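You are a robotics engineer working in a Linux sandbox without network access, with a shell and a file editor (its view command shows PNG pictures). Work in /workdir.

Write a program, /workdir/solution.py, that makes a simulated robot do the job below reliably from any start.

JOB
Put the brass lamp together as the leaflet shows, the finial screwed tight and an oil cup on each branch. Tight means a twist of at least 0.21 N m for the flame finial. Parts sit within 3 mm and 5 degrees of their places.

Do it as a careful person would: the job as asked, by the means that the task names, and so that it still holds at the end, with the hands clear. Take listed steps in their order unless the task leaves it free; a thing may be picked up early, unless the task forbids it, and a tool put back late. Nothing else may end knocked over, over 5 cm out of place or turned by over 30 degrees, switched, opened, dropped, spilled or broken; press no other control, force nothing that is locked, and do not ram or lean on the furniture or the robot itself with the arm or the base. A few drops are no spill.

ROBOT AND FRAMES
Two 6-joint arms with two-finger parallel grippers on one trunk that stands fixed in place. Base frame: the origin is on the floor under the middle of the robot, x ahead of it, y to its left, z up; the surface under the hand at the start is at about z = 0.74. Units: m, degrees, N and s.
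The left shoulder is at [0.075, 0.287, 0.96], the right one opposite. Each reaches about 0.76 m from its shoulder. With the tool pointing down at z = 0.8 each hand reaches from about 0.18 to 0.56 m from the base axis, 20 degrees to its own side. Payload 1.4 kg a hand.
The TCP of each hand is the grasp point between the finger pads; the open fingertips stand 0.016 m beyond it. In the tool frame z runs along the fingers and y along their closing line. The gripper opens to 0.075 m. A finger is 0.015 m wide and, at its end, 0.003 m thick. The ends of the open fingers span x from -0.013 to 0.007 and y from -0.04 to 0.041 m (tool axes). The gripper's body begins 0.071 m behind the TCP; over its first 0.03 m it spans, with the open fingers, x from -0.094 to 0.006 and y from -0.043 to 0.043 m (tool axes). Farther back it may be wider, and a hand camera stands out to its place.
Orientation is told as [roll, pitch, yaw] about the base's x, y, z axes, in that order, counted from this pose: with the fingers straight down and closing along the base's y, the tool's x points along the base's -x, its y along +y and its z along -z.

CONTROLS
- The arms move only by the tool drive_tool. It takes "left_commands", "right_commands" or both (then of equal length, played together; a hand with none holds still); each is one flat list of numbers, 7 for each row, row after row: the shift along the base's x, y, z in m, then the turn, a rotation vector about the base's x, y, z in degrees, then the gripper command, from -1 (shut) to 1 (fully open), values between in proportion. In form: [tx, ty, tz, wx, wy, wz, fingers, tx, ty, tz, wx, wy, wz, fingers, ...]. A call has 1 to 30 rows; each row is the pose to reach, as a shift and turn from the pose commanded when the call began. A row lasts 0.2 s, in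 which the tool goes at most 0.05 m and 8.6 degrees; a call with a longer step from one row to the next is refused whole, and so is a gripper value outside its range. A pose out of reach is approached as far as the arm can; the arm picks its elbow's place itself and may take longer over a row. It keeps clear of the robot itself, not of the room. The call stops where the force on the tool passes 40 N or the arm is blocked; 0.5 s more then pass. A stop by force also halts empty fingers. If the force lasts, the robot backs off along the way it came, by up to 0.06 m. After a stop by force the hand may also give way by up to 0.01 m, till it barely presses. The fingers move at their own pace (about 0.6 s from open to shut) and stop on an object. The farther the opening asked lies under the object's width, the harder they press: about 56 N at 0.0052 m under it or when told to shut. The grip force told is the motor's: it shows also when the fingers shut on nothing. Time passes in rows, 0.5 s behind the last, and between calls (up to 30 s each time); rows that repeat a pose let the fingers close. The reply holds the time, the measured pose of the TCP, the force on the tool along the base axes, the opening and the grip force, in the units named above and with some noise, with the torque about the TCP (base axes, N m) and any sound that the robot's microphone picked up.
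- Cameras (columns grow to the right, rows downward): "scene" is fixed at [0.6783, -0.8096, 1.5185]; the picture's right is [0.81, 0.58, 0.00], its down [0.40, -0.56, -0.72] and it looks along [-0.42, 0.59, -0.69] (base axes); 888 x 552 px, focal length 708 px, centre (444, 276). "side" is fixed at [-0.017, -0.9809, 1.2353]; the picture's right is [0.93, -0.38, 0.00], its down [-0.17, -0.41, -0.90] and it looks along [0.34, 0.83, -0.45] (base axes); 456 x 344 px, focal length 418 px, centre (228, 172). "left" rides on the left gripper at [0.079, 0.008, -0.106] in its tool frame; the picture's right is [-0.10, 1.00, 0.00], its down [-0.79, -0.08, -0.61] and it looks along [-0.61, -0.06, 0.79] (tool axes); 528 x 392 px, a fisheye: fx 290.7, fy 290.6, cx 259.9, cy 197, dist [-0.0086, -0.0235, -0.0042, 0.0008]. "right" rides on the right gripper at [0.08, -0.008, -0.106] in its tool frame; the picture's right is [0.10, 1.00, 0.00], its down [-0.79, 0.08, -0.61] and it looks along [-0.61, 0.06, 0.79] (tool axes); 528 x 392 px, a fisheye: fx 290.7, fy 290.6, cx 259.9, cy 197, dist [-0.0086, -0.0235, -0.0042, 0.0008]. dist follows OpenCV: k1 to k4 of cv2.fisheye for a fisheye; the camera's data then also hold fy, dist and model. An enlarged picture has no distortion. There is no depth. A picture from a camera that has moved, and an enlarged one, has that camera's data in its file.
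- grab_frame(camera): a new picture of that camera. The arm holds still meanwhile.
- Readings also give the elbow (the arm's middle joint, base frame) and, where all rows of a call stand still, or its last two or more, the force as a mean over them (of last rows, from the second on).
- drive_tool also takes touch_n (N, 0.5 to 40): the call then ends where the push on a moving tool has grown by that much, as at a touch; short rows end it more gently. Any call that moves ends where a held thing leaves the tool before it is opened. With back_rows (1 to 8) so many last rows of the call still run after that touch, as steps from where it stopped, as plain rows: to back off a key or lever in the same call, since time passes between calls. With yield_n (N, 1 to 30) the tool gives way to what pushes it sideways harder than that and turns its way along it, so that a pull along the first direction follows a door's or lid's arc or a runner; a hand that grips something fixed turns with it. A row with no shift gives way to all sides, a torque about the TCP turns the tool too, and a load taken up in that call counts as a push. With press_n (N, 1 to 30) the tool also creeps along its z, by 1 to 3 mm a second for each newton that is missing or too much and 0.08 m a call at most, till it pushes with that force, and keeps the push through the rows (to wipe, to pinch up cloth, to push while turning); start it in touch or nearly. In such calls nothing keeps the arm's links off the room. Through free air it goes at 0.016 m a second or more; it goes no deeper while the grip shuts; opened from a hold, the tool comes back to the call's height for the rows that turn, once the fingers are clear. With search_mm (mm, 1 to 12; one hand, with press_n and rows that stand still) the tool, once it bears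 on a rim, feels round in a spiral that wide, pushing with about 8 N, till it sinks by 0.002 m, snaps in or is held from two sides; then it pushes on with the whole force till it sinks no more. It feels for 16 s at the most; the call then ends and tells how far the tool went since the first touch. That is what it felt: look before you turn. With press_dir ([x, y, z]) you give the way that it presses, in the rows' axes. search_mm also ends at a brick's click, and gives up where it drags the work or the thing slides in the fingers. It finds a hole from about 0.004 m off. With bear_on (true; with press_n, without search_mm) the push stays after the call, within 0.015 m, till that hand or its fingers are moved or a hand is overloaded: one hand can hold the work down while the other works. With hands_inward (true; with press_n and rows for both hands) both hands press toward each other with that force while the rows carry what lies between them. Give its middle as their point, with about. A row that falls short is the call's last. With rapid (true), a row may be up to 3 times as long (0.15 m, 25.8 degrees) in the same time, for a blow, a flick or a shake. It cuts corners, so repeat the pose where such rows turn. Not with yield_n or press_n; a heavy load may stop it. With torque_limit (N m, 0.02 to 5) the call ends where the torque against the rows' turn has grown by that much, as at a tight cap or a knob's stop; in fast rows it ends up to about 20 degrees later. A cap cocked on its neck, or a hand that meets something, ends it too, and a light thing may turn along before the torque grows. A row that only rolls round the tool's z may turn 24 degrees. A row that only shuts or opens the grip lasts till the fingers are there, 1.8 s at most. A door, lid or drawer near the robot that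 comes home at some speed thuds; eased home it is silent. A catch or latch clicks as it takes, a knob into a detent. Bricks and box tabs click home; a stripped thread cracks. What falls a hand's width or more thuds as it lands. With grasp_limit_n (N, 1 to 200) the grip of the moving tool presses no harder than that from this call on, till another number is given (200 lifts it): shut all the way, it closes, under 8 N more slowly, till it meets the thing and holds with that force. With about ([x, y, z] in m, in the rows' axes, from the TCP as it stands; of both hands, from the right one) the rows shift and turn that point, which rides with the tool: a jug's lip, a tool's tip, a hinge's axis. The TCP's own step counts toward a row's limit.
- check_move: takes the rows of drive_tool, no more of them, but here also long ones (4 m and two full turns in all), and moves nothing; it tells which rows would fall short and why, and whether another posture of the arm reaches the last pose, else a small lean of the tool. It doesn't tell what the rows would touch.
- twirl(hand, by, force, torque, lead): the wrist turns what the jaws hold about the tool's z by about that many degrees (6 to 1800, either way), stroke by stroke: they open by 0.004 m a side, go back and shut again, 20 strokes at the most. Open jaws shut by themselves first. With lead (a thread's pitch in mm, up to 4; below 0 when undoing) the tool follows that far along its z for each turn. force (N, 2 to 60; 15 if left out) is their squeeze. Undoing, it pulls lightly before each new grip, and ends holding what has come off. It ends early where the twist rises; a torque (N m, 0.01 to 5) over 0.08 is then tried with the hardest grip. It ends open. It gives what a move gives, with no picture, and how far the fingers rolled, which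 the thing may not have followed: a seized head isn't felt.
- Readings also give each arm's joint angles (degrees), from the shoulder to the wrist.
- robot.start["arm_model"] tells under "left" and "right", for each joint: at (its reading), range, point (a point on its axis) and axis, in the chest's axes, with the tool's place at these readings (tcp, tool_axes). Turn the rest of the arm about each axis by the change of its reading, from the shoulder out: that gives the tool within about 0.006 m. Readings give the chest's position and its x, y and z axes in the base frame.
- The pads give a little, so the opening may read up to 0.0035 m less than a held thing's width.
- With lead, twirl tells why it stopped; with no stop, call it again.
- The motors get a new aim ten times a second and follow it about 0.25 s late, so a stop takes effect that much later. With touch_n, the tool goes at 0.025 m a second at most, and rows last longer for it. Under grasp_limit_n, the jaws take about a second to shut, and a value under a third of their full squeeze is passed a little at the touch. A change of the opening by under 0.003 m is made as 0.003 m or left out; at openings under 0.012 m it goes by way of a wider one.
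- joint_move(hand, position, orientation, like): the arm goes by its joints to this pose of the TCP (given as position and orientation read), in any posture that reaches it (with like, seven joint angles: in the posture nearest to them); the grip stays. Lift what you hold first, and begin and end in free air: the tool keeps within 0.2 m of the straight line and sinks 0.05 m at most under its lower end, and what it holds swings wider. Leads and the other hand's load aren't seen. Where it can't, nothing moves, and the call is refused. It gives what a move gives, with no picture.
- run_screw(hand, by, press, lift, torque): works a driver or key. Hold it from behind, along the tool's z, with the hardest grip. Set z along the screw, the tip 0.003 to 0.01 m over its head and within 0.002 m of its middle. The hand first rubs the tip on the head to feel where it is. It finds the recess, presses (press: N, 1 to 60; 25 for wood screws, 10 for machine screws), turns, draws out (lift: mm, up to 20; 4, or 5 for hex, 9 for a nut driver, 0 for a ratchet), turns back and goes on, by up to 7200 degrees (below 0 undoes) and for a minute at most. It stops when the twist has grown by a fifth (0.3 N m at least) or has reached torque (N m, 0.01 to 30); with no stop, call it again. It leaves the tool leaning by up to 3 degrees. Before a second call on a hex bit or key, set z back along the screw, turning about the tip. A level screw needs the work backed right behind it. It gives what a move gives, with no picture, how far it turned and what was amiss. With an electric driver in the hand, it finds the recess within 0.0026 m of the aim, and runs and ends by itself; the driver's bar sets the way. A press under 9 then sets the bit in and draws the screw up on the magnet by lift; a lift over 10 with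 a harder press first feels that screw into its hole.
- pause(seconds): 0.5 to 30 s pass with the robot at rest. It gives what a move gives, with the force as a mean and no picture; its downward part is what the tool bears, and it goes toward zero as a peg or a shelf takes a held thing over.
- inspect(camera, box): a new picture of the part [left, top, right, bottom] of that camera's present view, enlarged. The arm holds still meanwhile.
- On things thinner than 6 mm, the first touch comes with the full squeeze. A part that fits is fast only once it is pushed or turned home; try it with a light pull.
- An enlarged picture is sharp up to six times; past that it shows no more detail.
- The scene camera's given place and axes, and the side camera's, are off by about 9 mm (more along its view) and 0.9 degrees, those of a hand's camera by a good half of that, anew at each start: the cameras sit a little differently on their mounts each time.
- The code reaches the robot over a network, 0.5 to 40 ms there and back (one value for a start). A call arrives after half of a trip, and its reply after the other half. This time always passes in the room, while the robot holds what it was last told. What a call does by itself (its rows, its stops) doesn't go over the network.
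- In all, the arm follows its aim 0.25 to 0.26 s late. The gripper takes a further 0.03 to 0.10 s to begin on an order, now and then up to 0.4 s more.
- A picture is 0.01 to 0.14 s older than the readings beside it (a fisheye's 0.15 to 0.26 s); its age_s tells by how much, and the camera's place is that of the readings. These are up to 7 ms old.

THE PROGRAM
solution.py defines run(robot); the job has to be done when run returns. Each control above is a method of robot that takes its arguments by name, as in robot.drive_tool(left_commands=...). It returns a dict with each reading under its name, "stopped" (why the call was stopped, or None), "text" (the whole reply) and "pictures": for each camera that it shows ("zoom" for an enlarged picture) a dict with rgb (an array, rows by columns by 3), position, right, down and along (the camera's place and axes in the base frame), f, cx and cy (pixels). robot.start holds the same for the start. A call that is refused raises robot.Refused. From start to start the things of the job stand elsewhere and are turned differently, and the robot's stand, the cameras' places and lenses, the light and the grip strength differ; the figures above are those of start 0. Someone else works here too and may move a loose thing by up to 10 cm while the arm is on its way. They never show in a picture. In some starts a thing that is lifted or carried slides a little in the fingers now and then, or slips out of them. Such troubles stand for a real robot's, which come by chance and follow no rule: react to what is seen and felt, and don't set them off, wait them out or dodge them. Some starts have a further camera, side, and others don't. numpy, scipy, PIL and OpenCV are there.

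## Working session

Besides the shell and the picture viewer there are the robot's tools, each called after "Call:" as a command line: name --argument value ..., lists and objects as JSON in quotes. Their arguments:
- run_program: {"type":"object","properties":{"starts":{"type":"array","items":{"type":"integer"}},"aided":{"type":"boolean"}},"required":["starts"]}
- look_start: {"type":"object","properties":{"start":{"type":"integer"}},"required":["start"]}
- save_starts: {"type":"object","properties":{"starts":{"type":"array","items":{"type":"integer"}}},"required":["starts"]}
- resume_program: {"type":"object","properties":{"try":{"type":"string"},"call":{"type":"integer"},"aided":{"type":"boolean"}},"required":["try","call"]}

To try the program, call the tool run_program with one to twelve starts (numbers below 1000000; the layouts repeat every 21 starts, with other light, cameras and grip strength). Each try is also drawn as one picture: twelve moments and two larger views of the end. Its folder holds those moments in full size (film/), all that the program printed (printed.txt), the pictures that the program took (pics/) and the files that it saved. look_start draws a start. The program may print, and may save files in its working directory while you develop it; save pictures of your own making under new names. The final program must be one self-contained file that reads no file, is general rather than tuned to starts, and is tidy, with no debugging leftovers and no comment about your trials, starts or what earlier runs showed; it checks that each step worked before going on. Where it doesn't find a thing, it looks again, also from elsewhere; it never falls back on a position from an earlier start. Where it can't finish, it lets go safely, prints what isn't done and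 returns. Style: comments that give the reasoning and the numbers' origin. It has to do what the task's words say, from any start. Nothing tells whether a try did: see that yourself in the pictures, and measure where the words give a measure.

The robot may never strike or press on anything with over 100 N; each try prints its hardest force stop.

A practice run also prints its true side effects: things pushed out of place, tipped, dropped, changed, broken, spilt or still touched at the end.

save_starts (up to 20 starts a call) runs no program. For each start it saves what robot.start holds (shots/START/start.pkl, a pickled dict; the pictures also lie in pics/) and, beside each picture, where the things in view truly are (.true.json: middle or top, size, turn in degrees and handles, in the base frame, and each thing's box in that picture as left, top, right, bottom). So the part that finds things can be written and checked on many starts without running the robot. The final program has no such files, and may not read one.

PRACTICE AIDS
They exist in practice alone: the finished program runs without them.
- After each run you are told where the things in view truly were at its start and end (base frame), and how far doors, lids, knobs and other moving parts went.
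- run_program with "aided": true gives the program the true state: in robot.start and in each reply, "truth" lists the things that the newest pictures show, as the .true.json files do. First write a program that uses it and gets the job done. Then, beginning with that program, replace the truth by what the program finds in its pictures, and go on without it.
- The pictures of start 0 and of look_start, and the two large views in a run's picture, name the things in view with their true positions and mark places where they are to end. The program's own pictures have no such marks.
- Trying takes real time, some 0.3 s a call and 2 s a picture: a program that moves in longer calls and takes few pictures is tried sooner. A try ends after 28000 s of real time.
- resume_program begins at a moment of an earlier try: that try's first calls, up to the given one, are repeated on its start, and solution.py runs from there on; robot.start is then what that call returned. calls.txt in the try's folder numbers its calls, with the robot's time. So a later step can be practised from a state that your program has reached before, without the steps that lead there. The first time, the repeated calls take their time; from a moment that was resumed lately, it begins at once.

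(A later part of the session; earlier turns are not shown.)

```bash
cd /workdir/src; cat moves.py
```

```text
from plan import *


# --- Looking -------------------------------------------------------------------------------------------------

def park(bench, arm):
    """Take the arm high up and out to its own side."""
    s = -MIRROR[arm.side]
    home = pose(tilted(35 * s, 25), [0.29, 0.47 * s, 1.02])
    if norm(difference(arm.T, home)[:3]) > 0.03:
        travel(bench, arm, home)


def glance(bench, camera, thing, need=0.6):
    """Measure a thing in an enlarged picture: true if it is there, false if not, None if it is out of sight."""
    reach = 3 * np.sqrt(np.trace(bench.belief.spread(thing.frame, bench.cameras[camera], thing.centre)[:3, :3]))
    return bench.measure(bench.snap(camera, thing.centre, thing.shape.radius + 0.008 + reach), thing, need=need)


def face(bench, arm, at, subjects, worker=None, poses=()):
    """Put the hand where its camera sees the subjects (things, with the shapes to look for) round a point.

    Beside a working arm it looks across that arm's own view, as things will be at the first of the poses
    which that arm is to take, and keeps clear of all of them."""
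    azimuth, dip, distance = (a.ravel() for a in np.meshgrid(np.arange(-180, 180, 12), (5, 20, 35, 50, 65),
                                                             (0.22, 0.27, 0.33, 0.42)))
    # The point is put 14 degrees off the fingers' direction: well above the fingertips in the picture.
    R, sight = tilted(azimuth, 76 - dip), tilted(azimuth, 90 - dip)[..., 2]
    T = pose(R, at - sight * distance[:, None] - R @ arm.camera.local[:3, 3])
    bound, space = strain(arm, T) + 5 * distance + np.abs(dip - 28) / 60, Space(bench, arm)
    if worker:
        centres, radii = worker.balls(worker.reach(np.array([worker.T, *poses]))[0])
        space.other = np.vstack(centres), np.tile(radii, len(centres))
        now, worker.T = worker.T, poses[0]
        bound += 2 * (unit(sight * [1, 1, 0]) @ unit((at - worker.camera.T[:3, 3]) * [1, 1, 0])) ** 2
    targets = [(shape, thing.T, None, bench.screen(arm.camera, thing, arms=[worker] * bool(worker))) for thing, shape in subjects]
    if worker:
        worker.T = now

    def surcharge(batch):
        cost = np.where(space.clearance(arm.reach(T[batch])[0], arm.width) > 0.022, 0, np.inf)
        for k in np.flatnonzero(cost == 0):
            for target in targets:
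                trace = Trace(arm.lens, T[batch[k]] @ arm.camera.local, *target)
                cost[k] += 2.5 * (1 - trace.draw() * trace.share) ** 2
        return cost

    for _ in range(3):
        place = cheapest(bound, surcharge)[1]
        if place is None:
            break
        log('face', arm.side, azimuth[place], dip[place], distance[place])  # DEV
        try:
            return travel(bench, arm, T[place])
        except Trouble:
            bound += 3 * (norm(T[:, :3, 3] - T[place][:3, 3]) < 0.08)


def whole(*things):
    return [(thing, thing.shape) for thing in things]


def compare(bench, subjects, cameras):
    """Measure things in the same pictures, where the errors of cameras and arms cancel.

    Gives, for each camera and thing, whether it was found (1), missed (-1) or out of sight (0)."""
    middles = np.array([apply(thing.T, shape.centre) for thing, shape in subjects])
    at = middles.mean(0)
    radius = max(norm(middle - at) + shape.radius for middle, (_, shape) in zip(middles, subjects))
    found = []
    for camera in cameras:
        view = bench.snap(camera, at, radius + 0.003)
        found.append([{True: 1, False: -1, None: 0}[bench.measure(view, *subject)] for subject in subjects])
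    return np.array(found)


# --- Taking a part and putting it down -----------------------------------------------------------------------

SLIDING = doubt(0.0005, 1)      # how far a part commonly creeps in the fingers on its way


def close_on(arm, thing, G, pad):
    """Shut the fingers on a thing, which they centre between them."""
    arm.grip(0.0, 200)
    off = apply(inv(arm.T), apply(thing.T @ G, pad))[1]
    thing.frame.put(shifted(thing.T, -off * arm.T[:3, 1]), doubt([0.0015, 0.0006, 0.0015], [2, 4, 2], arm.T[:3, :3]), arm)
    arm.held, arm.pad, arm.span = thing, pad, max(arm.width, 0.001)


def take(bench, arm, thing, k):
    """Take the thing off the table with its grip number k, and measure how it sits in the fingers."""
    grips = Grips.of(thing.kind)
    G, width, pad = grips.T[k], grips.width[k], grips.pad[k]
    thing.failures.append((arm, G))
    on_lamp = thing.centre[2] > TABLE + 0.04
    thing.origin = thing.origin if on_lamp else thing.T
    park(bench, bench.other(arm))
    arm.grip(opened(width))
    travel(bench, arm, standoff(thing.T @ G, 0.05))
    for by, within in ((0.012, 0.003), (0.0, 0.001)):
        thing.frame.loosen(resting(0.0005, 0 if thing.kind in ROUND else 0.5))
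        if not glance(bench, arm.side, thing):
            thing.lost = True
            raise Trouble(f'the {thing.kind} is not where it was')
        arm.settle(standoff(thing.T @ G, by), within, 3)
    log('before close', difference(arm.T, thing.T @ G) * 1000)  # DEV
    if norm(difference(arm.T, thing.T @ G)[:3]) > 0.005:
        raise Trouble(f'the fingers do not get round the {thing.kind}')
    DEV.width = width  # DEV
    close_on(arm, thing, G, pad)
    log('closed', arm.width * 1000, width * 1000)  # DEV
    if not 0.45 * width - 0.002 < arm.width < width + 0.006:
        thing.frame.put(thing.T, resting(0.004, 5))
        thing.lost = True
        let_go(bench, arm)
        raise Trouble(f'the fingers missed the {thing.kind}')
    # Straight up at first: a part that has stuck on the lamp has to come off its peg.
    raised = shifted(arm.T, (0.022 if on_lamp else 0.012) * UP)
    arm.follow([raised, standoff(raised, 0.04)], 0.01)
    if not glance(bench, arm.side, thing):
        raise Trouble(f'the {thing.kind} is not in the fingers as it should be')
    log('in hand', arm.width * 1000, difference(thing.frame.local, inv(G)) * [1e3, 1e3, 1e3, 57, 57, 57])  # DEV


def let_go(bench, arm, spare=SPARE):
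    """Open the fingers as far as there is room, and draw them away."""
    space = Space(bench, arm)
    widths = opened(arm.width, np.linspace(spare, 0.003, 4))
    gap = space.clearance(np.tile(arm.q, (4, 1)), widths, floor=0.005)
    arm.held = None
    arm.relax()
    arm.grip(widths[np.argmax(np.minimum(gap, 0.002))])
    withdraw(bench, arm)


def put_down(bench, arm, poses, extra=0.0):
    """Set the held thing down in the best of the poses; if it is held too badly for those, where it came from."""
    thing = arm.held
    spots = Spots(np.vstack([poses, thing.origin[None]]), np.append(extra + np.zeros(len(poses)), np.max(extra) + 3), drop=0.007)
    spot = spots.poses[best_seat(bench, arm, spots)]
    log('put down', thing.kind, spot[:3, 3] * 100, heading(spot[:3, 0]), spot[2, :3])  # DEV
    park(bench, bench.other(arm))
    travel(bench, arm, standoff(spot @ inv(thing.frame.local), 0.045))
    thing.frame.loosen(SLIDING)
    glance(bench, arm.side, thing)
    arm.follow([shifted(spot, 0.012 * UP) @ inv(thing.frame.local)])
    # The table is felt: the arm's height is known to a few millimetres only.
    for height in (0.004, -0.001, -0.006, -0.01):
        arm.follow([shifted(spot, height * UP) @ inv(thing.frame.local)], 0.003, free=False)
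        log('   down', height * 1000, difference(thing.T, spot) * 1000, arm.force)  # DEV
        if thing.T[2, 3] - spot[2, 3] > height + 0.0045:
            break
    thing.frame.put(shifted(spot, (thing.T - spot)[:3, 3] * [1, 1, 0]), resting(0.003, 0 if thing.kind in ROUND else 4) + TEETER * (thing.kind in LYING))
    let_go(bench, arm)
    thing.lost = not glance(bench, arm.side, thing)


def relief(thing, spread):
    """A function that gives the height of a part's top at places, or the most within so many cells of them."""
    skin, cell = thing.skin(), 0.0025
    corner = skin[:, :2].min(0) - 5 * cell
    i, j = np.rint((skin[:, :2] - corner) / cell).astype(int).T
    heights = np.zeros((j.max() + 6, i.max() + 6))
    np.maximum.at(heights, (j, i), skin[:, 2])
    heights = cv2.dilate(heights, np.ones((2 * spread + 1,) * 2))
    return lambda places: sample(heights, (places[..., :2] - corner) / cell)


def rake_strokes(bench, thing, out, length):
    """The cost, the arm and the first pose of each arm's best stroke that draws a part against a direction."""
    grid = np.arange(-0.06, 0.06, 0.004)
    tips = np.array([(x, y, 0) for x in grid for y in grid]) + [*thing.centre[:2], TABLE + 0.004]
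    tips = tips[cKDTree(thing.skin()[:, :2]).query(tips[:, :2])[0] < 0.035]
    wide, narrow, finger = relief(thing, 1), relief(thing, 0), FINGER_BALLS[FINGER_BALLS[:, 2] > -0.02]

    def rise(top, T):
        """How far the finger has to rise to lie on the part."""
        centres = apply(T, finger[:, :3] * [1, 0, 1])
        return np.maximum(top(centres) - centres[..., 2] + 2 * finger[:, 3], 0).max(-1)

    for arm in bench.arms:
        azimuth = heading(thing.centre - SHOULDER[arm.side])
        if angle(out, turn(UP, azimuth)[:, 0]) > 80:        # a finger that is pushed tip first digs into the table
            continue
        R = np.array([tilted(azimuth + aside, tilt) @ turn(UP, roll)
                      for aside in (-15, 0, 15) for tilt in (35, 42, 48, 53, 57) for roll in (-90, -70, 70, 90)])
        T, space = pose(R, tips[:, None] - R @ [0, 0, 0.016]).reshape(-1, 4, 4), Space(bench, arm, [thing], other=False)
        T = T[np.isfinite(strain(arm, T))]
        # Best is a finger that comes down beside the part, has much of it to climb, and draws through its middle.
        start = rise(wide, T)
        hook = np.min([np.max([rise(narrow, shifted(T, side * np.cross(UP, out) - s * out)) for s in (0.008, 0.015, 0.022)], 0)
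                       for side in (-0.003, 0.003)], 0) - start
        bound = (start / 0.005 + 4 * np.exp(-hook / 0.004) + np.abs((apply(T, [0, 0, 0.016]) - thing.centre) @ np.cross(UP, out)) / 0.025
                 + sum(strain(arm, shifted(T, by)) for by in (0, 0.035 * UP, -length * out)) / 3 + thing.failed(arm, inv(thing.T) @ T))

        def surcharge(batch):
            way = 0.04 * UP, 0 * UP, -length / 2 * out, -length * out, 0.04 * UP - length * out
            q = arm.reach(np.array([shifted(T[batch], by) for by in way]))[0]
            return crowding(space.clearance(q, 0.0, floor=0.008).min(0), 0.003)

        cost, place = cheapest(bound, surcharge, 5, 400)
        if place:
            log('      stroke', arm.side, cost, start[place] * 1000, hook[place] * 1000, out)  # DEV
            yield cost, arm, T[place]


def best_rake(bench, thing):
    """A stroke toward a near place, down a free lane, at which the part would be fair to take; or None."""
    skin, others = thing.skin()[::10, :2], np.vstack([other.skin() for other in bench.things if other is not thing])
    others = cKDTree(others[others[:, 2] < TABLE + 0.03, :2])
    shifts, found = np.vstack([circle(r, 0, 24) for r in (0.03, 0.05, 0.07, 0.1, 0.13, 0.16)]), []
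    far = np.min([norm((thing.centre + shifts - shoulder)[:, :2]) for shoulder in SHOULDER.values()], 0)
    for shift in shifts[np.argsort(norm(shifts) + 2 * np.maximum(far, 0.6))[:np.sum(far < 0.67)]]:
        room = others.query(skin + np.linspace(0, 1, 12)[:, None, None] * shift[:2])[0].min(1)
        there, out, length = shifted(thing.T, shift), -unit(shift), min(norm(shift), 0.06) + 0.02
        fresh = all(angle(out, stroke[3]) > 10 for stroke in found)
        if fresh and room.min() > min(0.012, room[0] - 0.002) and Way(bench, thing, Spots(there[None]), there, FAIR + 0.6, 200).arm:
            found += [(cost + 0.15 * len(found), arm, T, out, length) for cost, arm, T in rake_strokes(bench, thing, out, length)]
            if len(found) > 5 or any(stroke[0] < 1.3 for stroke in found):
                break
    return min(found, key=lambda stroke: stroke[0], default=[None])[1:]


def rake(bench, thing, arm, T, out, length):
    """Draw a part nearer that no grip can reach. With the camera turned to the side the hand can lie lower,
    and the tip of the shut fingers then gets 0.06 m farther than a pinch does."""
    log('RAKE', thing.kind, arm.side, T[:3, 3] * 100, T[2, :3], out, length * 1000)  # DEV
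    hold = inv(thing.T) @ T
    thing.failures.append((arm, hold))
    park(bench, bench.other(arm))
    arm.grip(0.0)
    travel(bench, arm, shifted(T, 0.05 * UP - 0.02 * unit((T[:3, 3] - SHOULDER[arm.side]) * [1, 1, 0])))
    thing.lost = True
    if glance(bench, arm.side, thing):
        T = shifted(T, (thing.T @ hold - T)[:3, 3] * [1, 1, 0])
        arm.follow([shifted(T, 0.035 * UP)])
        arm.follow([shifted(T, -0.003 * UP)], 0.005, free=False)
        log('   raking', difference(arm.T, T) * 1000, arm.force)  # DEV
        arm.follow([shifted(T, -0.003 * UP - length * out)], 0.005, free=False)
        log('   raked', difference(arm.T, T) * 1000, arm.force)  # DEV
        arm.follow([shifted(arm.T, 0.04 * UP)], 0.008, free=False)
        thing.frame.put(shifted(thing.T, (0.02 - length) * out), resting(0.015, 30))


# --- Fitting a part ------------------------------------------------------------------------------------------

class Fitting:
    """A held part on its way down to its seat."""

    def __init__(self, bench, arm, seats):
        j = best_seat(bench, arm, seats)
        self.bench, self.arm, self.thing, self.seats = bench, arm, arm.held, seats
        self.holder, self.place, self.depth = seats.holders[j], seats.places[j], seats.depth
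        self.kind, self.aside = self.thing.kind, np.zeros(3)
        self.below = self.holder if self.kind in PEGS else bench.fitted(STACK[STACK.index(self.kind) - 1])[0]
        self.subjects = [(self.holder, self.holder.shape if self.kind in PEGS else SHAPE['tip']), *whole(self.thing)]
        if self.kind == 'finial':   # little of the rod shows over the bead
            self.subjects.insert(0, *whole(self.below))

    def hand(self, height):
        """The tool's pose with the part so high above its seat."""
        return shifted(self.holder.T @ shifted(self.place, height * UP) @ inv(self.thing.frame.local), self.aside)

    def off(self):
        return difference(self.thing.T, self.holder.T @ self.place)

    def look(self):
        arm, bench = self.arm, self.bench
        found = compare(bench, self.subjects, [arm.side, bench.other(arm).side])
        if min(found[:, :-1].max(1).min(), found[:, -1].min()) < 1:
            found = np.vstack([found, compare(bench, self.subjects, ['scene'])])
        if min(found[:, :-1].max(), found[:, -1].max()) < 1:
            raise Trouble(f'the {self.kind} and its seat are not both to be seen')
        log('off', self.off() * [1e3, 1e3, 1e3, 57, 57, 57], 'sd', np.sqrt(np.diag(self.bench.belief.spread(self.thing.frame, self.holder.frame, self.thing.T[:3, 3]))) * [1e4, 1e4, 1e4, 570, 570, 570])  # DEV

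    def approach(self):
        bench, arm, low = self.bench, self.arm, self.hand(self.depth * (self.kind == 'finial'))
        travel(bench, arm, self.hand(self.depth + 0.02))
        mouth = apply(self.holder.T @ self.place, [0, 0, self.depth * (self.kind != 'branch')])
        face(bench, bench.other(arm), mouth, self.subjects, arm,
             [self.hand(self.depth + 0.003), swung(low, arm.pad, self.seats.swing(low, arm.pad))])
        self.thing.frame.loosen(SLIDING)
        self.look()

    def line_up(self):
        """Hold the part 3 mm over the mouth, till fresh pictures show it there. Each move of the arm
        scatters by about 0.6 mm, so it is no use asking for much less."""
        self.aside = np.zeros(3)
        for _ in range(4):
            self.arm.settle(self.hand(self.depth + 0.003), 0.001)
            self.thing.frame.loosen(SLIDING / 9)
            self.look()
            if norm(self.off()[:2]) < 0.0012 and self.off()[2] < self.depth + 0.005:
                break

    def sink(self, height, stir=0.0):
        """Aim the part at a height above its seat, rubbing it round a circle of radius stir on the way."""
        round_trip = shifted(self.hand(height), circle(stir, 0, 10)[[*range(10), 0]]) if stir else []
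        self.arm.follow([*round_trip, self.hand(height)], 0.01 if stir else 0.002, free=False)
        log('   sink', height * 1000, stir * 1000, self.off() * [1e3, 1e3, 1e3, 57, 57, 57], self.arm.force)  # DEV

    def work_down(self, height, stirs=(0.002, 0.0035, 0.0035)):
        """Take the part down to that height, feeling for the way where it catches; false if it stays caught.

        It is never aimed more than 7 mm under where it is, so the soft arm presses with 3 or 4 N at most."""
        left = list(stirs)
        while self.off()[2] > height + 0.0015:
            before = self.off()[2]
            aim = max(before - 0.007, height - 0.003)
            self.sink(aim)
            while self.off()[2] > max(before - 0.003, height + 0.0015):
                if not left:
                    return False
                self.sink(aim, left.pop(0))
        return True

    def enter(self):
        """Get the part well on its way: on the rod, past the step where the thread ends, 14 mm down. The
        finial drops 3.5 mm before it meets the thread, and there it stands by itself."""
        way_in = {'branch': 0.008, 'cup': 0.006, 'finial': 0.003}.get(self.kind, 0.02)
        for _ in range(4):
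            self.line_up()
            if self.work_down(max(self.depth - way_in, 0.001)):
                if self.kind != 'finial':
                    return
                self.thing.frame.loosen(SLIDING)
                self.look()
                if self.off()[2] < self.depth - 0.0015 and norm(self.off()[:2]) < 0.002:
                    return
            self.sink(self.depth + 0.006)
            self.thing.frame.loosen(9 * SLIDING)
        raise Trouble(f'the {self.kind} does not go on')

    def lower(self):
        """Let a part down the rod as far as the hand can go. Before the rod's tip meets the palm, the hand
        swings down round its pinch, in a grip so light that the part stays upright."""
        arm, space = self.arm, Space(self.bench, self.arm)
        swing, done = self.seats.swing(self.hand(0), arm.pad), 0.0

        def go(height, degrees):
            T = swung(self.hand(height), arm.pad, degrees)
            q, room = arm.reach(T)
            if room < 1 or space.clearance(q, arm.width) < 0.001:
                return False
            arm.follow([T], 0.008, free=False)
            error = difference(arm.T, T)
            log('   lowered', height * 1000, degrees, error * 1000, arm.force)  # DEV
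            self.aside += 0.6 * error[:3] * [1, 1, 0]   # where the rod pushes the hand, it gives way
            return error[2] < 0.007 and norm(error[3:]) < 0.05

        for height in np.linspace(self.off()[2], -0.001, int(self.off()[2] / 0.018) + 2)[1:]:
            if swing > 3 and not done and self.seats.swing(self.hand(height - 0.005), arm.pad) > 0 and self.kind != 'ring':
                arm.grip(0.0, 14)
                done = swing
            if not go(height, done):
                break

    def press(self):
        """Push a branch or a cup home."""
        self.work_down(0.001)
        for beyond in (0.006, 0.014):
            self.sink(-beyond, 0.0015)
            if self.off()[2] < 0.0005:
                break

    def release(self):
        """Let go, and see whether the part sits on its seat. If it hangs near it, it is to be taken anew."""
        bench, thing, height = self.bench, self.thing, (self.depth - 0.0035) * (self.kind == 'finial')
        rest, cov = self.seats.rest(self.holder, shifted(self.place, height * UP))
        thing.frame.put(rest, cov, self.holder.frame)
        thing.place, thing.lost = self.place, True
        let_go(bench, self.arm)
        for more in (doubt(0, 0), doubt([0.002, 0.002, 0.005], 8)):
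            thing.frame.put(rest, cov + more, self.holder.frame)
            thing.lost = False
            if witnessed(bench, thing, self.below):
                thing.fitted = seated(thing)
                break
            thing.lost = True
        if not thing.fitted:
            thing.frame.put(thing.T, doubt(0.002, 2))
            raise Trouble(f'the {self.kind} is not on its seat')

    def run(self):
        try:
            self.approach()
            self.enter()
        except Trouble:
            if self.arm.holds():
                if self.off()[2] < self.depth + 0.006 and norm(self.off()[:2]) < 0.02:
                    self.arm.follow([shifted(self.arm.T, (self.depth + 0.008 - self.off()[2]) * UP)], 0.005, free=False)
                raise
            log('SLIPPED before entering', self.off() * 1000)  # DEV
            if norm(self.off()[:2]) > 0.01:
                raise
        # From here on, a part that leaves the fingers is guided to its seat.
        with suppress(Trouble):
            if self.arm.holds() and self.kind != 'finial':
                self.press() if self.kind in PEGS else self.lower()
        self.release()


def witnessed(bench, thing, below):
    """Whether the cameras see a part on the lamp where it is thought to be; in doubt, a hand looks closely."""
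    found = compare(bench, whole(below, thing), bench.cameras)[:, 1]
    if found.sum() < 2:
        face(bench, min(bench.arms, key=lambda arm: norm(SHOULDER[arm.side] - thing.centre)), thing.centre, whole(thing))
        found = np.r_[found, compare(bench, whole(below, thing), SIDES)[:, 1]]
    log('seated', thing.kind, found, (thing.frame.local[:3, 3] - thing.place[:3, 3]) * 1000, angle(thing.frame.local[:3, 2], UP))  # DEV
    return found.sum() > 0


def seated(thing):
    """Whether a part is within the 3 mm and 5 degrees of the task. The finial has its thread still to go."""
    off = (thing.frame.local[:3, 3] - thing.place[:3, 3]) * [1, 1, 0.25 if thing.kind == 'finial' else 1]
    return norm(off) < 0.0027 and angle(thing.frame.local[:3, 2], UP) < 5.5
```

```bash
cd /workdir/src; cat turns.py main.py dev.py exp.py
```

```text
from moves import *


# --- Turning things round the rod ----------------------------------------------------------------------------

def wrapped(degrees, period=360):
    return (degrees + period / 2) % period - period / 2


def stretch(good):
    """First and last place of the longest unbroken run of true values."""
    ends = np.flatnonzero(np.diff(np.r_[0, good, 0])).reshape(-1, 2)
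    return ends[np.argmax(ends[:, 1] - ends[:, 0])] - [0, 1] if len(ends) else (0, 0)


LEAD = 4.5      # degrees that the hand goes round before it meets the branch: 5 mm at that radius


def nudges(sign):
    """Tool poses, in a branch's axes, with the tips of the shut fingers 5 mm beside its lowest bend."""
    R = np.array([tilted(azimuth, tilt) @ turn(UP, roll) for azimuth in range(0, 360, 20)
                  for tilt in (8, 22, 35, 46, 55) for roll in (-80, -40, 0, 40, 80)])
    T, tree = pose(R, [0.047, -0.035 * sign, 0.0] - R @ [0, 0, 0.016]), cKDTree(SHAPE['branch'].skin())
    for _ in range(4):
        centres, radii = hand_balls(T, 0.0)
        T = shifted(T, np.outer((tree.query(centres, distance_upper_bound=0.04)[0] - radii).min(1) - 0.005, [0, sign, 0]))
    return T[np.abs(apply(T, [0, 0, 0.012])[:, 1] + 0.015 * sign) < 0.011]


def best_stroke(bench, ring, left):
    """The best way to push a branch round by that many degrees, or by some of them: arm, branch, pose, degrees."""
    branches, G = bench.fitted('branch'), nudges(np.sign(left))
    steps = np.linspace(0, left + LEAD * np.sign(left), int(abs(left) / 8) + 3)
    orbit = np.array([about(ring.T[:3, 3], R) for R in turn(UP, steps)])
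    T = orbit @ (np.array([branch.T for branch in branches])[:, None] @ G)[:, :, None]
    best = np.inf, None
    for arm in bench.arms:
        first = strain(arm, standoff(T[:, :, 0], 0.04)) / 2 + [branch.failed(arm, G) for branch in branches]
        worst = np.maximum.accumulate(strain(arm, T), -1) * 1.5
        # The branches go round with the hand, so they matter only at the start.
        usable, later = np.isfinite(first + worst[..., 1]), Space(bench, arm, branches, other=False)
        q = arm.reach(np.array([T[usable, 0], standoff(T[usable, 0], 0.015)]))[0]
        first[usable] += crowding(Space(bench, arm, other=False).clearance(q, 0.0).min(0), 0.003)
        bound = np.where(np.abs(steps) < 2 * LEAD, np.inf, first[..., None] + worst + np.abs(steps - steps[-1]) / 20)

        def surcharge(i, j, k):
            way = T[i[:, None], j[:, None], (k[:, None] * np.linspace(0, 1, 5)).astype(int)]
            return crowding(later.clearance(arm.reach(way)[0], 0.0).min(1), 0.005)

        cost, place = cheapest(bound, surcharge, best[0])
        if place:
            best = cost, (arm, branches[place[0]], G[place[1]], steps[place[2]])
    if not best[1]:
        raise Trouble('no branch can be reached to turn the ring')
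    return best[1]


def turn_ring(bench, degrees):
    """Turn the ring, which is loose on the rod till the finial is tight, by pushing a branch round."""
    ring = bench.fitted('ring')[0]
    goal = heading(ring.T[:3, 0]) + degrees
    for _ in range(5):
        left = wrapped(goal - heading(ring.T[:3, 0]))
        if abs(left) < 8:
            return
        arm, branch, G, by = best_stroke(bench, ring, left)
        log('FORK', left, by, arm.side, G[:3, 2], heading(branch.T[:3, 0]))  # DEV
        branch.failures.append((arm, G))
        park(bench, bench.other(arm))
        arm.grip(0.0)
        travel(bench, arm, standoff(branch.T @ G, 0.04))
        compare(bench, whole(ring, branch), [arm.side])
        arm.settle(branch.T @ G, 0.002, 2)
        steps = np.r_[np.linspace(0, by, int(abs(by) / 6) + 2)[1:], by - LEAD * np.sign(by)]
        arm.follow([about(ring.T[:3, 3], R) @ branch.T @ G for R in turn(UP, steps)], 0.006)
        branch.failures.pop()
        ring.frame.local = ring.frame.local @ pose(turn(UP, steps[-1]))
        ring.frame.loosen(resting(0.0003, 4))
        for other in bench.fitted('branch'):
            other.frame.loosen(doubt(0.0003, 1.5))
        withdraw(bench, arm)
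        if compare(bench, whole(ring, *bench.fitted('branch')), [arm.side, 'scene']).max() < 1:
            raise Trouble('the ring is not to be seen after turning')
        log('   ring', wrapped(goal - heading(ring.T[:3, 0])))  # DEV


class Spanner:
    """The hand as a spanner for the finial.

    The rod's top is mostly too high and too far for the hand to stand over it and twirl, so the hand leans,
    takes the finial by its round base and swings round the rod, stroke by stroke."""
    OPEN, PAD, PINCH = 0.044, np.array([0, 0, 0.010]), 0.009     # the fingertips stay clear of the bead
    PITCH = 0.00125     # m a turn: an M8 thread
    # N m: twice what the task asks, as the reading is good to about 0.1. At 0.7 the whole lamp would turn.
    TIGHT = 0.42

    def __init__(self, bench):
        self.bench, choices = bench, []
        self.foot, self.bead, self.finial = (bench.fitted(kind)[0] for kind in ('foot', 'bead', 'finial'))
        for arm in bench.arms:
            azimuths = heading(self.foot.T[:3, 3] - SHOULDER[arm.side]) + np.arange(90, -91, -5.0)
            space = Space(bench, arm, [self.finial, self.bead], other=False)
            for self.tilt in (30, 40, 50, 60, 70):
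                T = self.hand(azimuths, LEVELS['finial'] + 0.004)
                cost = strain(arm, T)
                good = cost < 0.8
                good[good] = space.clearance(arm.reach(T[good])[0], self.OPEN) > 0.008
                first, last = stretch(good)
                spare = max(last - first - 24, 0) // 2
                arc = slice(first + spare, last - spare + 1)
                choices.append((cost[arc].mean() + self.tilt / 300 - len(azimuths[arc]) / 12, self.tilt, azimuths[arc], arm))
        _, self.tilt, arc, self.arm = min(choices, key=lambda choice: choice[0])
        if len(arc) < 8:
            raise Trouble('there is no room to turn the finial')
        self.stations, self.errors = np.linspace(arc[0], arc[-1], 5), np.zeros((5, 6))
        self.azimuth = self.door = arc[0]
        log('spanner', self.arm.side, self.tilt, self.stations)  # DEV

    def hand(self, azimuth, height=None):
        R, height = tilted(azimuth, self.tilt), height or self.finial.frame.local[2, 3]
        return pose(R, apply(self.foot.T, [0, 0, height + self.PINCH]) - R @ self.PAD)

    def gap(self):
        return self.finial.T[2, 3] - self.bead.T[2, 3] - (LEVELS['finial'] - LEVELS['bead'])

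    def look(self):
        return compare(self.bench, whole(self.bead, self.finial), [self.arm.side])[0, 1] == 1

    def rehearse(self):
        """Go once round the arc with open fingers, and note at each station how the arm's reading errs."""
        bench, arm = self.bench, self.arm
        park(bench, bench.other(arm))
        arm.grip(self.OPEN)
        ways = [Space(bench, arm).way_out(T, self.OPEN) for T in self.hand(self.stations)]
        door = np.argmax([min(room, 0.005) + 0.0001 * k for k, (_, room) in enumerate(ways)])
        at = self.door = self.stations[door]
        outer = ways[door][0]
        travel(bench, arm, outer)
        self.look()
        arm.follow([nudged(self.hand(at), 0.35 * difference(outer, self.hand(at)))])
        seen = self.look()
        for k in range(4, -1, -1):
            arm.follow(self.hand(np.linspace(at, self.stations[k], int(abs(at - self.stations[k]) / 8) + 2)))
            at = self.stations[k]
            seen += self.look()
            self.errors[k] = difference(arm.read, arm.T)
        if not seen:
            self.finial.fitted, self.finial.lost = False, True
            raise Trouble('the finial is not on the rod')

    def swing(self, end, free):
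        azimuths = np.linspace(self.azimuth, end, int(abs(end - self.azimuth) / 6) + 2)[1:]
        errors = np.array([np.interp(-azimuths, -self.stations, e) for e in self.errors.T]).T
        self.arm.steer(inverse(self.arm.side, np.array([*map(nudged, self.hand(azimuths), errors)]))[0], free)
        self.azimuth = end

    def follow_up(self, turned):
        """See how far the finial has gone with a stroke: all the way, or less where the fingers slid."""
        start, frame = self.finial.T, self.finial.frame
        for share in (1, 0.75, 0.5, 0.25, 0):
            T = pose(turn(UP, -share * turned + heading(start[:3, 0])), start[:3, 3] - UP * self.PITCH * share * turned / 360)
            frame.put(T, doubt([0.0003, 0.0003, 0.0005], [0.5, 0.5, 12]), self.foot.frame)
            if self.look():
                log('   stroke', turned, share, self.gap() * 1000, heading(self.finial.T[:3, 0]))  # DEV
                return
        frame.put(start, doubt([0.0003, 0.0003, 0.001], [0.5, 0.5, 45]), self.foot.frame)

    def run(self):
        """Run the finial down in a light grip that would slide if it bound, and tighten it in short steps."""
        arm, first, last, idle = self.arm, self.stations[0], self.stations[-1], [0.0]
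        self.rehearse()
        for _ in range(4500 // int(first - last)):
            start, near = first, self.gap() < 0.0016 or idle[-1] > np.median(idle) + 0.15
            if near:
                # The flame is wider than the base: begin where the fingers shut beside it, not on its edges.
                starts = np.arange(first, last + 20, -5)
                start = starts[np.argmax(np.abs(wrapped(starts - heading(self.finial.T[:3, 0]), 180)) < 40)]
                self.swing(start, True)
            DEV.width = 0.026  # DEV
            arm.grip(0.0, 200 if near else 12)
            if arm.width < 0.015:
                raise Trouble('the fingers missed the finial')
            twists = [0.0]
            for end in np.arange(start - 5, last - 1, -5) if near else [last]:
                self.swing(end, False)
                twists.append(arm.twist - np.clip(np.median(idle), 0, 0.15))
                if near: log('      twist', end, twists[-1], arm.force)  # DEV
                tight = near and min(twists[-2:]) > self.TIGHT - 0.1 and np.mean(twists[-2:]) > self.TIGHT
                if tight:
                    break
            idle, turned = idle + [arm.twist] * (not near), start - self.azimuth
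            arm.relax()
            arm.grip(self.OPEN)
            self.swing(self.door if tight else first, True)
            self.follow_up(turned)
            if tight:
                withdraw(self.bench, arm)
                if self.gap() > 0.0025:
                    raise Trouble('the finial binds before it is down')
                self.bench.tight = True
                return
        raise Trouble('the finial does not get tight')
from job import *


def run(robot):
    bench = Bench(robot)
    DEV.bench = bench  # DEV
    try:
        get_ready(bench)
        assemble(bench)
    except Trouble as trouble:
        print(f'Cannot go on: {trouble}.')
    left = [name for name, _ in steps_left(bench)]
    if left:
        recover(bench)
    print('Not done: ' + ', '.join(left) + '.' if left else 'The lamp is together and its finial is tight.')
import os, time, cv2, numpy as np
np.set_printoptions(precision=1, suppress=True, linewidth=170)
class DEV:
    f = None; cap = 1e9; n = 0; calls = 0; on = True; t0 = time.time(); pics = True; dump = False
def log(*a):
    if not DEV.on: return
    if DEV.f is None: DEV.f = open('log.txt', 'w')
    print('%4d' % DEV.calls, *[round(float(x), 2) if isinstance(x, (float, np.floating)) else x for x in a], file=DEV.f, flush=True)
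def show(t, name, need):
    if not DEV.on: return
    DEV.n += 1
    d = (t.T[:3, 3] - t.guess[:3, 3]) * 1000
    log('   fit#%d %s %s q %.2f sur %.0f share %.2f' % (DEV.n, getattr(t.view, 'name', ''), name, t.quality, t.surprise, t.share), d, '' if t.worth >= need else 'REJECTED')
    if DEV.dump==2 and t.view.dist is None and name!='jaws' and t.scale>2500:
        import pickle; os.makedirs('dump',exist_ok=True); v=t.view
        pickle.dump(dict(name=name,png=cv2.imencode('.png',v.rgb)[1],f=v.f,c=v.c,C=t.camera,T=t.T,q=t.quality,cam=v.name,solids=getattr(t.hidden,'solids',None)),open('dump/%04d.pkl'%DEV.n,'wb'))
    if not DEV.pics or not hasattr(t, 'px') or not len(t.px): return
    import copy
    t = copy.copy(t)
    if not t.draw(): return
    t.probe(4); t.match(0)
    c = (t.px.min(0) + t.px.max(0)) / 2; h = np.ptp(t.px, axis=0).max() * .7 + 8; s = 300 / (2 * h)
    im = cv2.warpAffine(t.view.rgb[:, :, ::-1].copy(), np.array([[s, 0, 150 - c[0] * s], [0, s, 150 - c[1] * s]]), (300, 300))
    for p, g, f in zip(t.px, t.gap, t.found):
        ok = f > 0.15 and abs(g) < 1 + 1.6 * t.sigma
        cv2.circle(im, tuple(np.rint(((p - c) * s + 150) * 16).astype(int)), 16, (0, 255, 0) if ok else (255, 0, 255), -1, cv2.LINE_AA, 4)
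    os.makedirs('fits', exist_ok=True); cv2.imwrite('fits/%04d.jpg' % DEV.n, im, [cv2.IMWRITE_JPEG_QUALITY, 85])
def bend(arm, behind, way, n):
    if DEV.on and os.path.exists('log.txt'):
        with open('bend.txt', 'a') as f: print(arm.side, arm.held.kind if arm.holds() else 'none', n, *np.round(np.r_[arm.q, behind, way, arm.droop(arm.q)], 3), file=f)
DEV.bend = bend
class Counted:
    def __init__(self, robot): self.robot = robot; self.start = robot.start; self.Refused = robot.Refused; self.truth = robot.start.get('truth')
    def __getattr__(self, name):
        def call(**kw):
            if DEV.calls > DEV.cap: DEV.cap = 1e9; raise TimeoutError('call cap')
            r = getattr(self.robot, name)(**kw); DEV.calls += 1; self.last = r
            if 'ound' in r.get('text', ''): log('SOUND', [l for l in r['text'].split('\n') if 'ound' in l])
            return r
        return call
from main import *
import main, sys,os,pickle; sys.path.insert(0,'/workdir/tools')
from sim0 import true_pose, KEY
DEV.on=True
def alltruth(robot):
    seen={}; pics={}
    for c in ('scene','side','left','right'):
        try: r=robot.grab_frame(camera=c)
        except robot.Refused: continue
        pics.update(r['pictures'])
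        for t in r.get('truth',[]): seen[tuple(t['centre'])]=t
    return list(seen.values()),dict(robot.start,pictures=pics)
def compare_truth(b,thing,truth):
    L=[true_pose(t) for t in truth]
    if not L or thing.kind in FIXTURES: return 'at %s %.0f'%(thing.T[:3,3]*100,heading(thing.T[:3,0]))
    k,T=min(L,key=lambda x:norm(apply(x[1],SHAPE[x[0]].centre)-thing.centre))
    per=1 if k in ROUND else SYMMETRY.get(k,360)
    d=(thing.centre-apply(T,SHAPE[k].centre))*1000; yaw=wrapped(heading(thing.T[:3,0])-heading(T[:3,0]),per)
    return '%s d %s yaw %.0f up %s true %s'%('ok' if k==thing.kind and norm(d)<30 else 'WRONG '+k,d,yaw,thing.T[2,:3],T[2,:3])
def found(b,thing,view): log('FOUND',thing.kind,view.name,compare_truth(b,thing,b.robot.last.get('truth',[])))
DEV.found=found
def keep(b,view,*more):
    if not DEV.dump: return
    import gzip
    r=b.robot; b.robot=None; L=b.lenses; b.lenses=None; lens=[a.lens for a in b.arms]; lv=view.levels; view.levels=[]; rgb=view.rgb; view.rgb=cv2.imencode('.png',rgb)[1]
    for a in b.arms: a.lens=None
    for t in b.things: t.shape=t.shapes=None
    os.makedirs('keep',exist_ok=True); pickle.dump((b,view,r.last.get('truth',[]))+more,open('keep/%s%04d.pkl'%('z' if more else 'o',DEV.calls),'wb'))
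    b.robot=r; b.lenses=L; view.levels=lv; view.rgb=rgb; reshape(b)
    for a,l in zip(b.arms,lens): a.lens=l
def reshape(b):
    for t in b.things: t.shape=SHAPE[t.kind]; t.shapes=[t.shape,SHAPE['rod']] if t.kind=='foot' else [t.shape]
def unkeep(f):
    out=pickle.load(open(f,'rb')); reshape(out[0]); out[1].rgb=cv2.imdecode(out[1].rgb,1); return out
DEV.keep=keep
def setup(robot):
    b=Bench(Counted(robot)); get_ready(b); return b
def audit(b):
    seen={}
    for c in b.cameras:
        for t in b.robot.grab_frame(camera=c).get('truth',[]): seen[tuple(t['centre'])]=t
    for t in b.things: log('AUDIT',t.kind,'LOST' if t.lost else compare_truth(b,t,list(seen.values())))
def save(b,*more):
    r=b.robot; b.robot=None
    pickle.dump((b,)+more,open('ckpt_%d.pkl'%DEV.calls,'wb')); b.robot=r; log('CKPT')
def load(robot,run,call):
    import glob
    out=pickle.load(open(glob.glob('/workdir/runs/%s*/ckpt_%d.pkl'%(run,call))[0],'rb')); b=out[0]
    b.robot=Counted(robot); DEV.calls=call
    reshape(b)
    return out if len(out)>1 else b
def tell(b,*names):
    r=b.robot.grab_frame(camera='scene')
    for t in r.get('truth',[]):
        if KEY[t['name']] in names: log('TRUE',{k:v for k,v in t.items() if k not in('size','box','handles')})
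DEV.save=save
def guarded(f):
    def run(robot):
        import traceback
        try: f(robot)
        except Exception: log('CRASH',traceback.format_exc()[-900:]); print('crash')
        import resource; log('END',time.process_time(),time.time()-DEV.t0,resource.getrusage(0).ru_maxrss>>10)
    return run
```

```bash
cd /workdir/src; cat job.py
```

```text
from turns import *
from finding import *


# --- The job -------------------------------------------------------------------------------------------------

YAWS = turn(UP, np.arange(0, 360, 15.0))
SOCKETS = pose(turn(UP, np.arange(0, 360, 90.0))) @ pose(p=[0.0185, 0, 0.018])
PIN = [0.06, 0, 0.0217]     # where a cup sits on its branch
TRIES = 12      # at one step, counting those that only make it possible


def seats_for(bench, kind):
    """The free places on the lamp for a part of this kind."""
    taken = bench.fitted(kind)
    if kind == 'branch':
        places = [T for T in SOCKETS if all(norm(T[:2, 3] - other.frame.local[:2, 3]) > 0.01 for other in taken)]
        return Seats(kind, bench.fitted('ring') * len(places), places)
    if kind == 'cup':
        free = [branch for branch in bench.fitted('branch') if all(cup.frame.parent is not branch.frame for cup in taken)]
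        return Seats(kind, [branch for branch in free for _ in YAWS], np.tile(pose(YAWS, PIN), (len(free), 1, 1)))
    return Seats(kind, bench.fitted('foot') * len(YAWS), pose(YAWS, [0, 0, LEVELS[kind]]))


def lamp_to_be(bench, kind):
    """Points of the lamp as it will stand when a part of this kind is due, its branches turned any way."""
    clouds = [np.zeros((0, 3))]
    for earlier in dict.fromkeys(ORDER[:ORDER.index(kind) + (kind in PEGS)]):
        places = pose(p=[0, 0, LEVELS.get(earlier, LEVELS['ring'])])
        if earlier in PEGS:
            places = places @ pose(YAWS) @ SOCKETS[0] @ pose(p=np.multiply(PIN, earlier == 'cup'))
        clouds.append(apply(bench.fitted('foot')[0].T @ places, SHAPE[earlier].skin()[::8]).reshape(-1, 3))
    return np.vstack(clouds)


@contextmanager
def supposing(bench, points=np.zeros((0, 3)), ring=0.0):
    """Plan as if these points were in the way, too, and the ring were turned by so many degrees."""
    frame = bench.fitted('ring')[0].frame if ring else bench.fitted('foot')[0].frame
    before = bench.clutter, frame.local
    bench.clutter, frame.local = np.vstack([bench.clutter, points]), frame.local @ pose(turn(UP, ring))
    try:
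        yield
    finally:
        bench.clutter, frame.local = before


def free_spots(bench, thing, count=10):
    """So many free places on the table near the arms, each with the thing turned and laid in all ways."""
    foot = bench.fitted('foot')[0].T[:3, 3]
    others = np.vstack([bench.clutter] + [t.skin() for t in bench.things if t is not thing])
    room = cKDTree(others[:, :2]).query(PLACES[:, :2])[0] - thing.shape.radius
    margin = -(PLACES[:, :2] @ bench.ground[:, :2].T + bench.ground[:, 2]).max(1) - thing.shape.radius / 2
    far = norm((PLACES[:, None] - np.array(list(SHOULDER.values())))[..., :2])
    cost = (np.exp(-room / 0.02) * 3 + 50 * (room < 0.012) + np.exp(-margin / 0.01) + np.exp((0.15 - norm(PLACES - foot)) / 0.02)
            + np.exp((far.min(1) - 0.52) / 0.04) + np.exp((0.27 - far.min(1)) / 0.03))
    chosen = []
    for k in range(count):
        handy = (far.max(1) - 0.58, far[:, 0] - 0.5, far[:, 1] - 0.5)[k % 3]     # for both arms, or for one
        chosen.append(PLACES[np.argmin(cost + np.minimum(np.exp(handy / 0.03), 4))])
        cost = cost + 9 * (norm(PLACES - chosen[-1]) < 0.06)
    yaws = turn(UP, np.arange(0, 360, 30.0))
    poses = [laid(thing.kind, rest, yaws, place) for place in chosen for rest in RESTS[thing.kind][:PUT_WAYS.get(thing.kind, 1)]]
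    return np.vstack(poses)


def shift_part(bench, thing, seats, direct=np.inf):
    """Move a part on the table to where it is better to take for the seats; false if nothing is gained."""
    spots = free_spots(bench, thing, 4 if seats and direct < np.inf else 10)
    onward = np.zeros(len(spots))
    if seats:
        alike = 12 if thing.kind in ROUND else 1
        onward = np.repeat([Way(bench, thing, seats, T, FAIR + 2, 120).cost for T in spots[::alike]], alike)
    way = Way(bench, thing, Spots(spots, 2 * onward, drop=0.002))
    log('RELAY', thing.kind, direct, onward.min(), way.cost, way.arm and (way.arm.side, onward[way.seat]))  # DEV
    if not way.arm or onward[way.seat] > direct - 0.8:
        return False
    take(bench, way.arm, thing, way.grip)
    put_down(bench, way.arm, spots, 2 * onward)
    thing.failures.pop()
    return True


def neighbours(bench, thing):
    """The loose parts that may be in the hand's way at this one, the nearest first."""
    def apart(other):
        return norm(other.centre - thing.centre) - other.shape.radius

    return sorted((t for t in bench.things if t.kind in ORDER and not t.fitted and t is not thing and apart(t) < 0.13), key=apart)


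def effort(bench, thing, ignore=()):
    return Way(bench, thing, Spots(thing.T[None], ignore=ignore)).cost


def ease(bench, thing):
    """Make a part easier to take: clear a neighbour away if that is what it needs, else rake it nearer."""
    others = neighbours(bench, thing)
    crowded = effort(bench, thing, others) < min(effort(bench, thing) - 0.5, FAIR + 1)
    stroke = () if crowded else best_rake(bench, thing)
    if stroke:
        return rake(bench, thing, *stroke)
    if not any(shift_part(bench, other, None) for other in sorted(others, key=lambda t: round(min(effort(bench, thing, [t]), 9)))):
        raise Trouble(f'the {thing.kind} is out of reach')


def fetch(bench, thing):
    """Bring a part nearer if it would be hard to take once the lamp has grown."""
    for _ in range(8):
        try:
            find_all(bench)
            with supposing(bench, lamp_to_be(bench, thing.kind)):
                cost = effort(bench, thing, neighbours(bench, thing))
            log('fetch', thing.kind, cost)  # DEV
            if cost < FAIR + 1:
                return
            DEV.save(bench)  # DEV
            if not shift_part(bench, thing, None):
                ease(bench, thing)
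        except Trouble as trouble:
            log('TROUBLE', trouble)  # DEV
            recover(bench)


def ring_turns(bench):
    """Turns of the ring to think of, the smallest first. It is led by a branch, so it needs one."""
    return sorted(range(-160, 181, 20), key=abs) if 0 < len(bench.fitted('branch')) < 4 else [0]


def advance(bench, kind):
    """Take one step toward fitting a part of this kind: fit it, or make that possible."""
    seats, best = seats_for(bench, kind), (np.inf, None, None, 0)
    for degrees in ring_turns(bench):
        toll = 0.5 * bool(degrees) + abs(degrees) / 250
        with supposing(bench, ring=degrees):
            for thing in bench.loose(kind):
                way = Way(bench, thing, seats, limit=best[0] - toll)
                best = (way.cost + toll, thing, way, degrees) if way.arm else best
        if best[0] < toll + 1.6:
            break
    cost, thing, way, degrees = best
    log('PLAN', kind, cost, way and (way.arm.side, way.grip, way.seat), degrees)  # DEV
    if way is None or way.cost > FAIR:
        anywhere = seats
        if len(ring_turns(bench)) > 1:
            anywhere = Seats(kind, bench.fitted('ring') * 12, pose(YAWS[::2]) @ SOCKETS[0], ignore=bench.fitted(kind))
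        for other in sorted(bench.loose(kind), key=lambda t: t is not thing):
            if shift_part(bench, other, anywhere, way.cost if way else np.inf):
                return
    if way is None:
        return ease(bench, min(bench.loose(kind), key=lambda t: effort(bench, t, neighbours(bench, t))))
    if degrees:
        return turn_ring(bench, degrees)
    take(bench, way.arm, thing, way.grip)
    try:
        fitting = Fitting(bench, way.arm, seats)
    except Trouble:     # it sits in the fingers otherwise than planned
        return put_down(bench, way.arm, free_spots(bench, thing))
    fitting.run()


def aim_branches(bench):
    """Turn the ring so that all four pins are in reach, as it will not turn once the finial is tight."""
    grips, costs = Grips.of('cup'), []
    plain = np.flatnonzero((grips.cost < 0.3) & (grips.T[:, 2, 2] < -0.65) & (grips.T[:, 2, 0] < 0.3))
    turns = range(-45, 45, 10)
    for degrees in (0, *turns):
        with supposing(bench, lamp_top(bench), degrees):
            spaces, worst = [Space(bench, arm, other=False) for arm in bench.arms], 0
            for branch in bench.fitted('branch'):
                seats, cost = Seats('cup', [branch] * 6, pose(YAWS[:6], PIN)), 9
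                T, pads = seats.poses @ grips.T[plain, None], grips.pad[plain]
                for space in spaces:
                    cost = cheapest(seats.bound(space.arm, T, pads[:, None]),
                                    lambda i, j: seats.surcharge(space, T[i, j], pads[i], 0.047), cost)[0]
                worst = max(worst, cost)
        costs.append(worst + 0.4 * bool(degrees))
        if costs[0] < 0.8:
            break
    log('AIM', np.array(costs))  # DEV
    bench.aimed = True
    turn_ring(bench, (0, *turns)[np.argmin(costs)])


def lamp_top(bench):
    foot = bench.fitted('foot')[0].T
    return np.vstack([apply(foot @ pose(p=[0, 0, LEVELS[kind]]), SHAPE[kind].skin()) for kind in ('bowl', 'bead', 'finial')])


def recover(bench):
    """After a mishap: put down what is held, note what has slipped, and get the hands into the open."""
    for arm in sorted(bench.arms, key=lambda arm: arm.held is None):
        for attempt in range(3):
            try:
                arm.relax()
                if arm.holds():
                    arm.follow([shifted(arm.T, 0.01 * UP)], free=False)
                    put_down(bench, arm, free_spots(bench, arm.held))
                elif arm.held:
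                    arm.held.frame.put(arm.held.T, doubt(0.01, 10))
                    arm.held.lost, arm.held = True, None
                if attempt or Space(bench, arm).clearance(arm.q, arm.width) < 0.01:
                    let_go(bench, arm, 0.004)
                park(bench, arm)
                break
            except Trouble as trouble:
                log('TROUBLE in recovery', trouble)  # DEV


def follow_lamp(bench):
    """Make sure of where the lamp stands: it is loose, and may have been pushed."""
    foot, = bench.fitted('foot')
    if glance(bench, 'scene', foot) is False:
        foot.frame.loosen(resting(0.035, 3))
        log('LAMP MOVED')  # DEV
        if not glance(bench, 'scene', foot):
            look_from(bench, bench.arms[0], *LOOKOUTS[0])


def check_lamp(bench):
    """Look the finished lamp over, with the hands clear. A cup that has come off is put on again."""
    for arm in bench.arms:
        park(bench, arm)
    for cup in bench.fitted('cup'):
        branch, = (thing for thing in bench.things if thing.frame is cup.frame.parent)
        cup.frame.loosen(doubt(0.001, 2))
        cup.lost = not witnessed(bench, cup, branch)
        if cup.lost or not seated(cup):
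            cup.fitted = False
            cup.frame.put(cup.T, doubt(0.002, 2))
            raise Trouble('a cup is not on its seat')
    for arm in bench.arms:
        park(bench, arm)
    bench.checked = True


def steps_left(bench):
    """What is still to do, in the leaflet's order: the name of each step, and how to get on with it."""
    steps = []
    for n, kind in enumerate(ORDER):
        if kind == 'bowl' and not bench.aimed:
            steps.append(('turning the branches into reach', aim_branches))
        if len(bench.fitted(kind)) <= ORDER[:n].count(kind):
            steps.append((f'fitting a {kind}', partial(advance, kind=kind)))
        if kind == 'finial' and not bench.tight:
            steps.append(('tightening the finial', lambda bench: Spanner(bench).run()))
    return steps + [('looking the lamp over', check_lamp)] * (not bench.checked)


def assemble(bench):
    """Work through the steps, putting things right after each mishap, as long as there is headway."""
    if not bench.fitted('dish'):  # DEV
      for thing in bench.things:
        if thing.kind in ORDER:
            fetch(bench, thing)
    tries = Counter()
    while steps_left(bench):
        left = len(steps_left(bench))
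        tries[left] += 1
        if tries[left] > TRIES:
            return
        try:
            DEV.save(bench)  # DEV
            if tries[left] > 1:
                follow_lamp(bench)
            review(bench, Chart(bench, bench.snap('scene')))
            find_all(bench)
            steps_left(bench)[0][1](bench)
        except Trouble as trouble:
            log('TROUBLE', trouble)  # DEV
            recover(bench)
```

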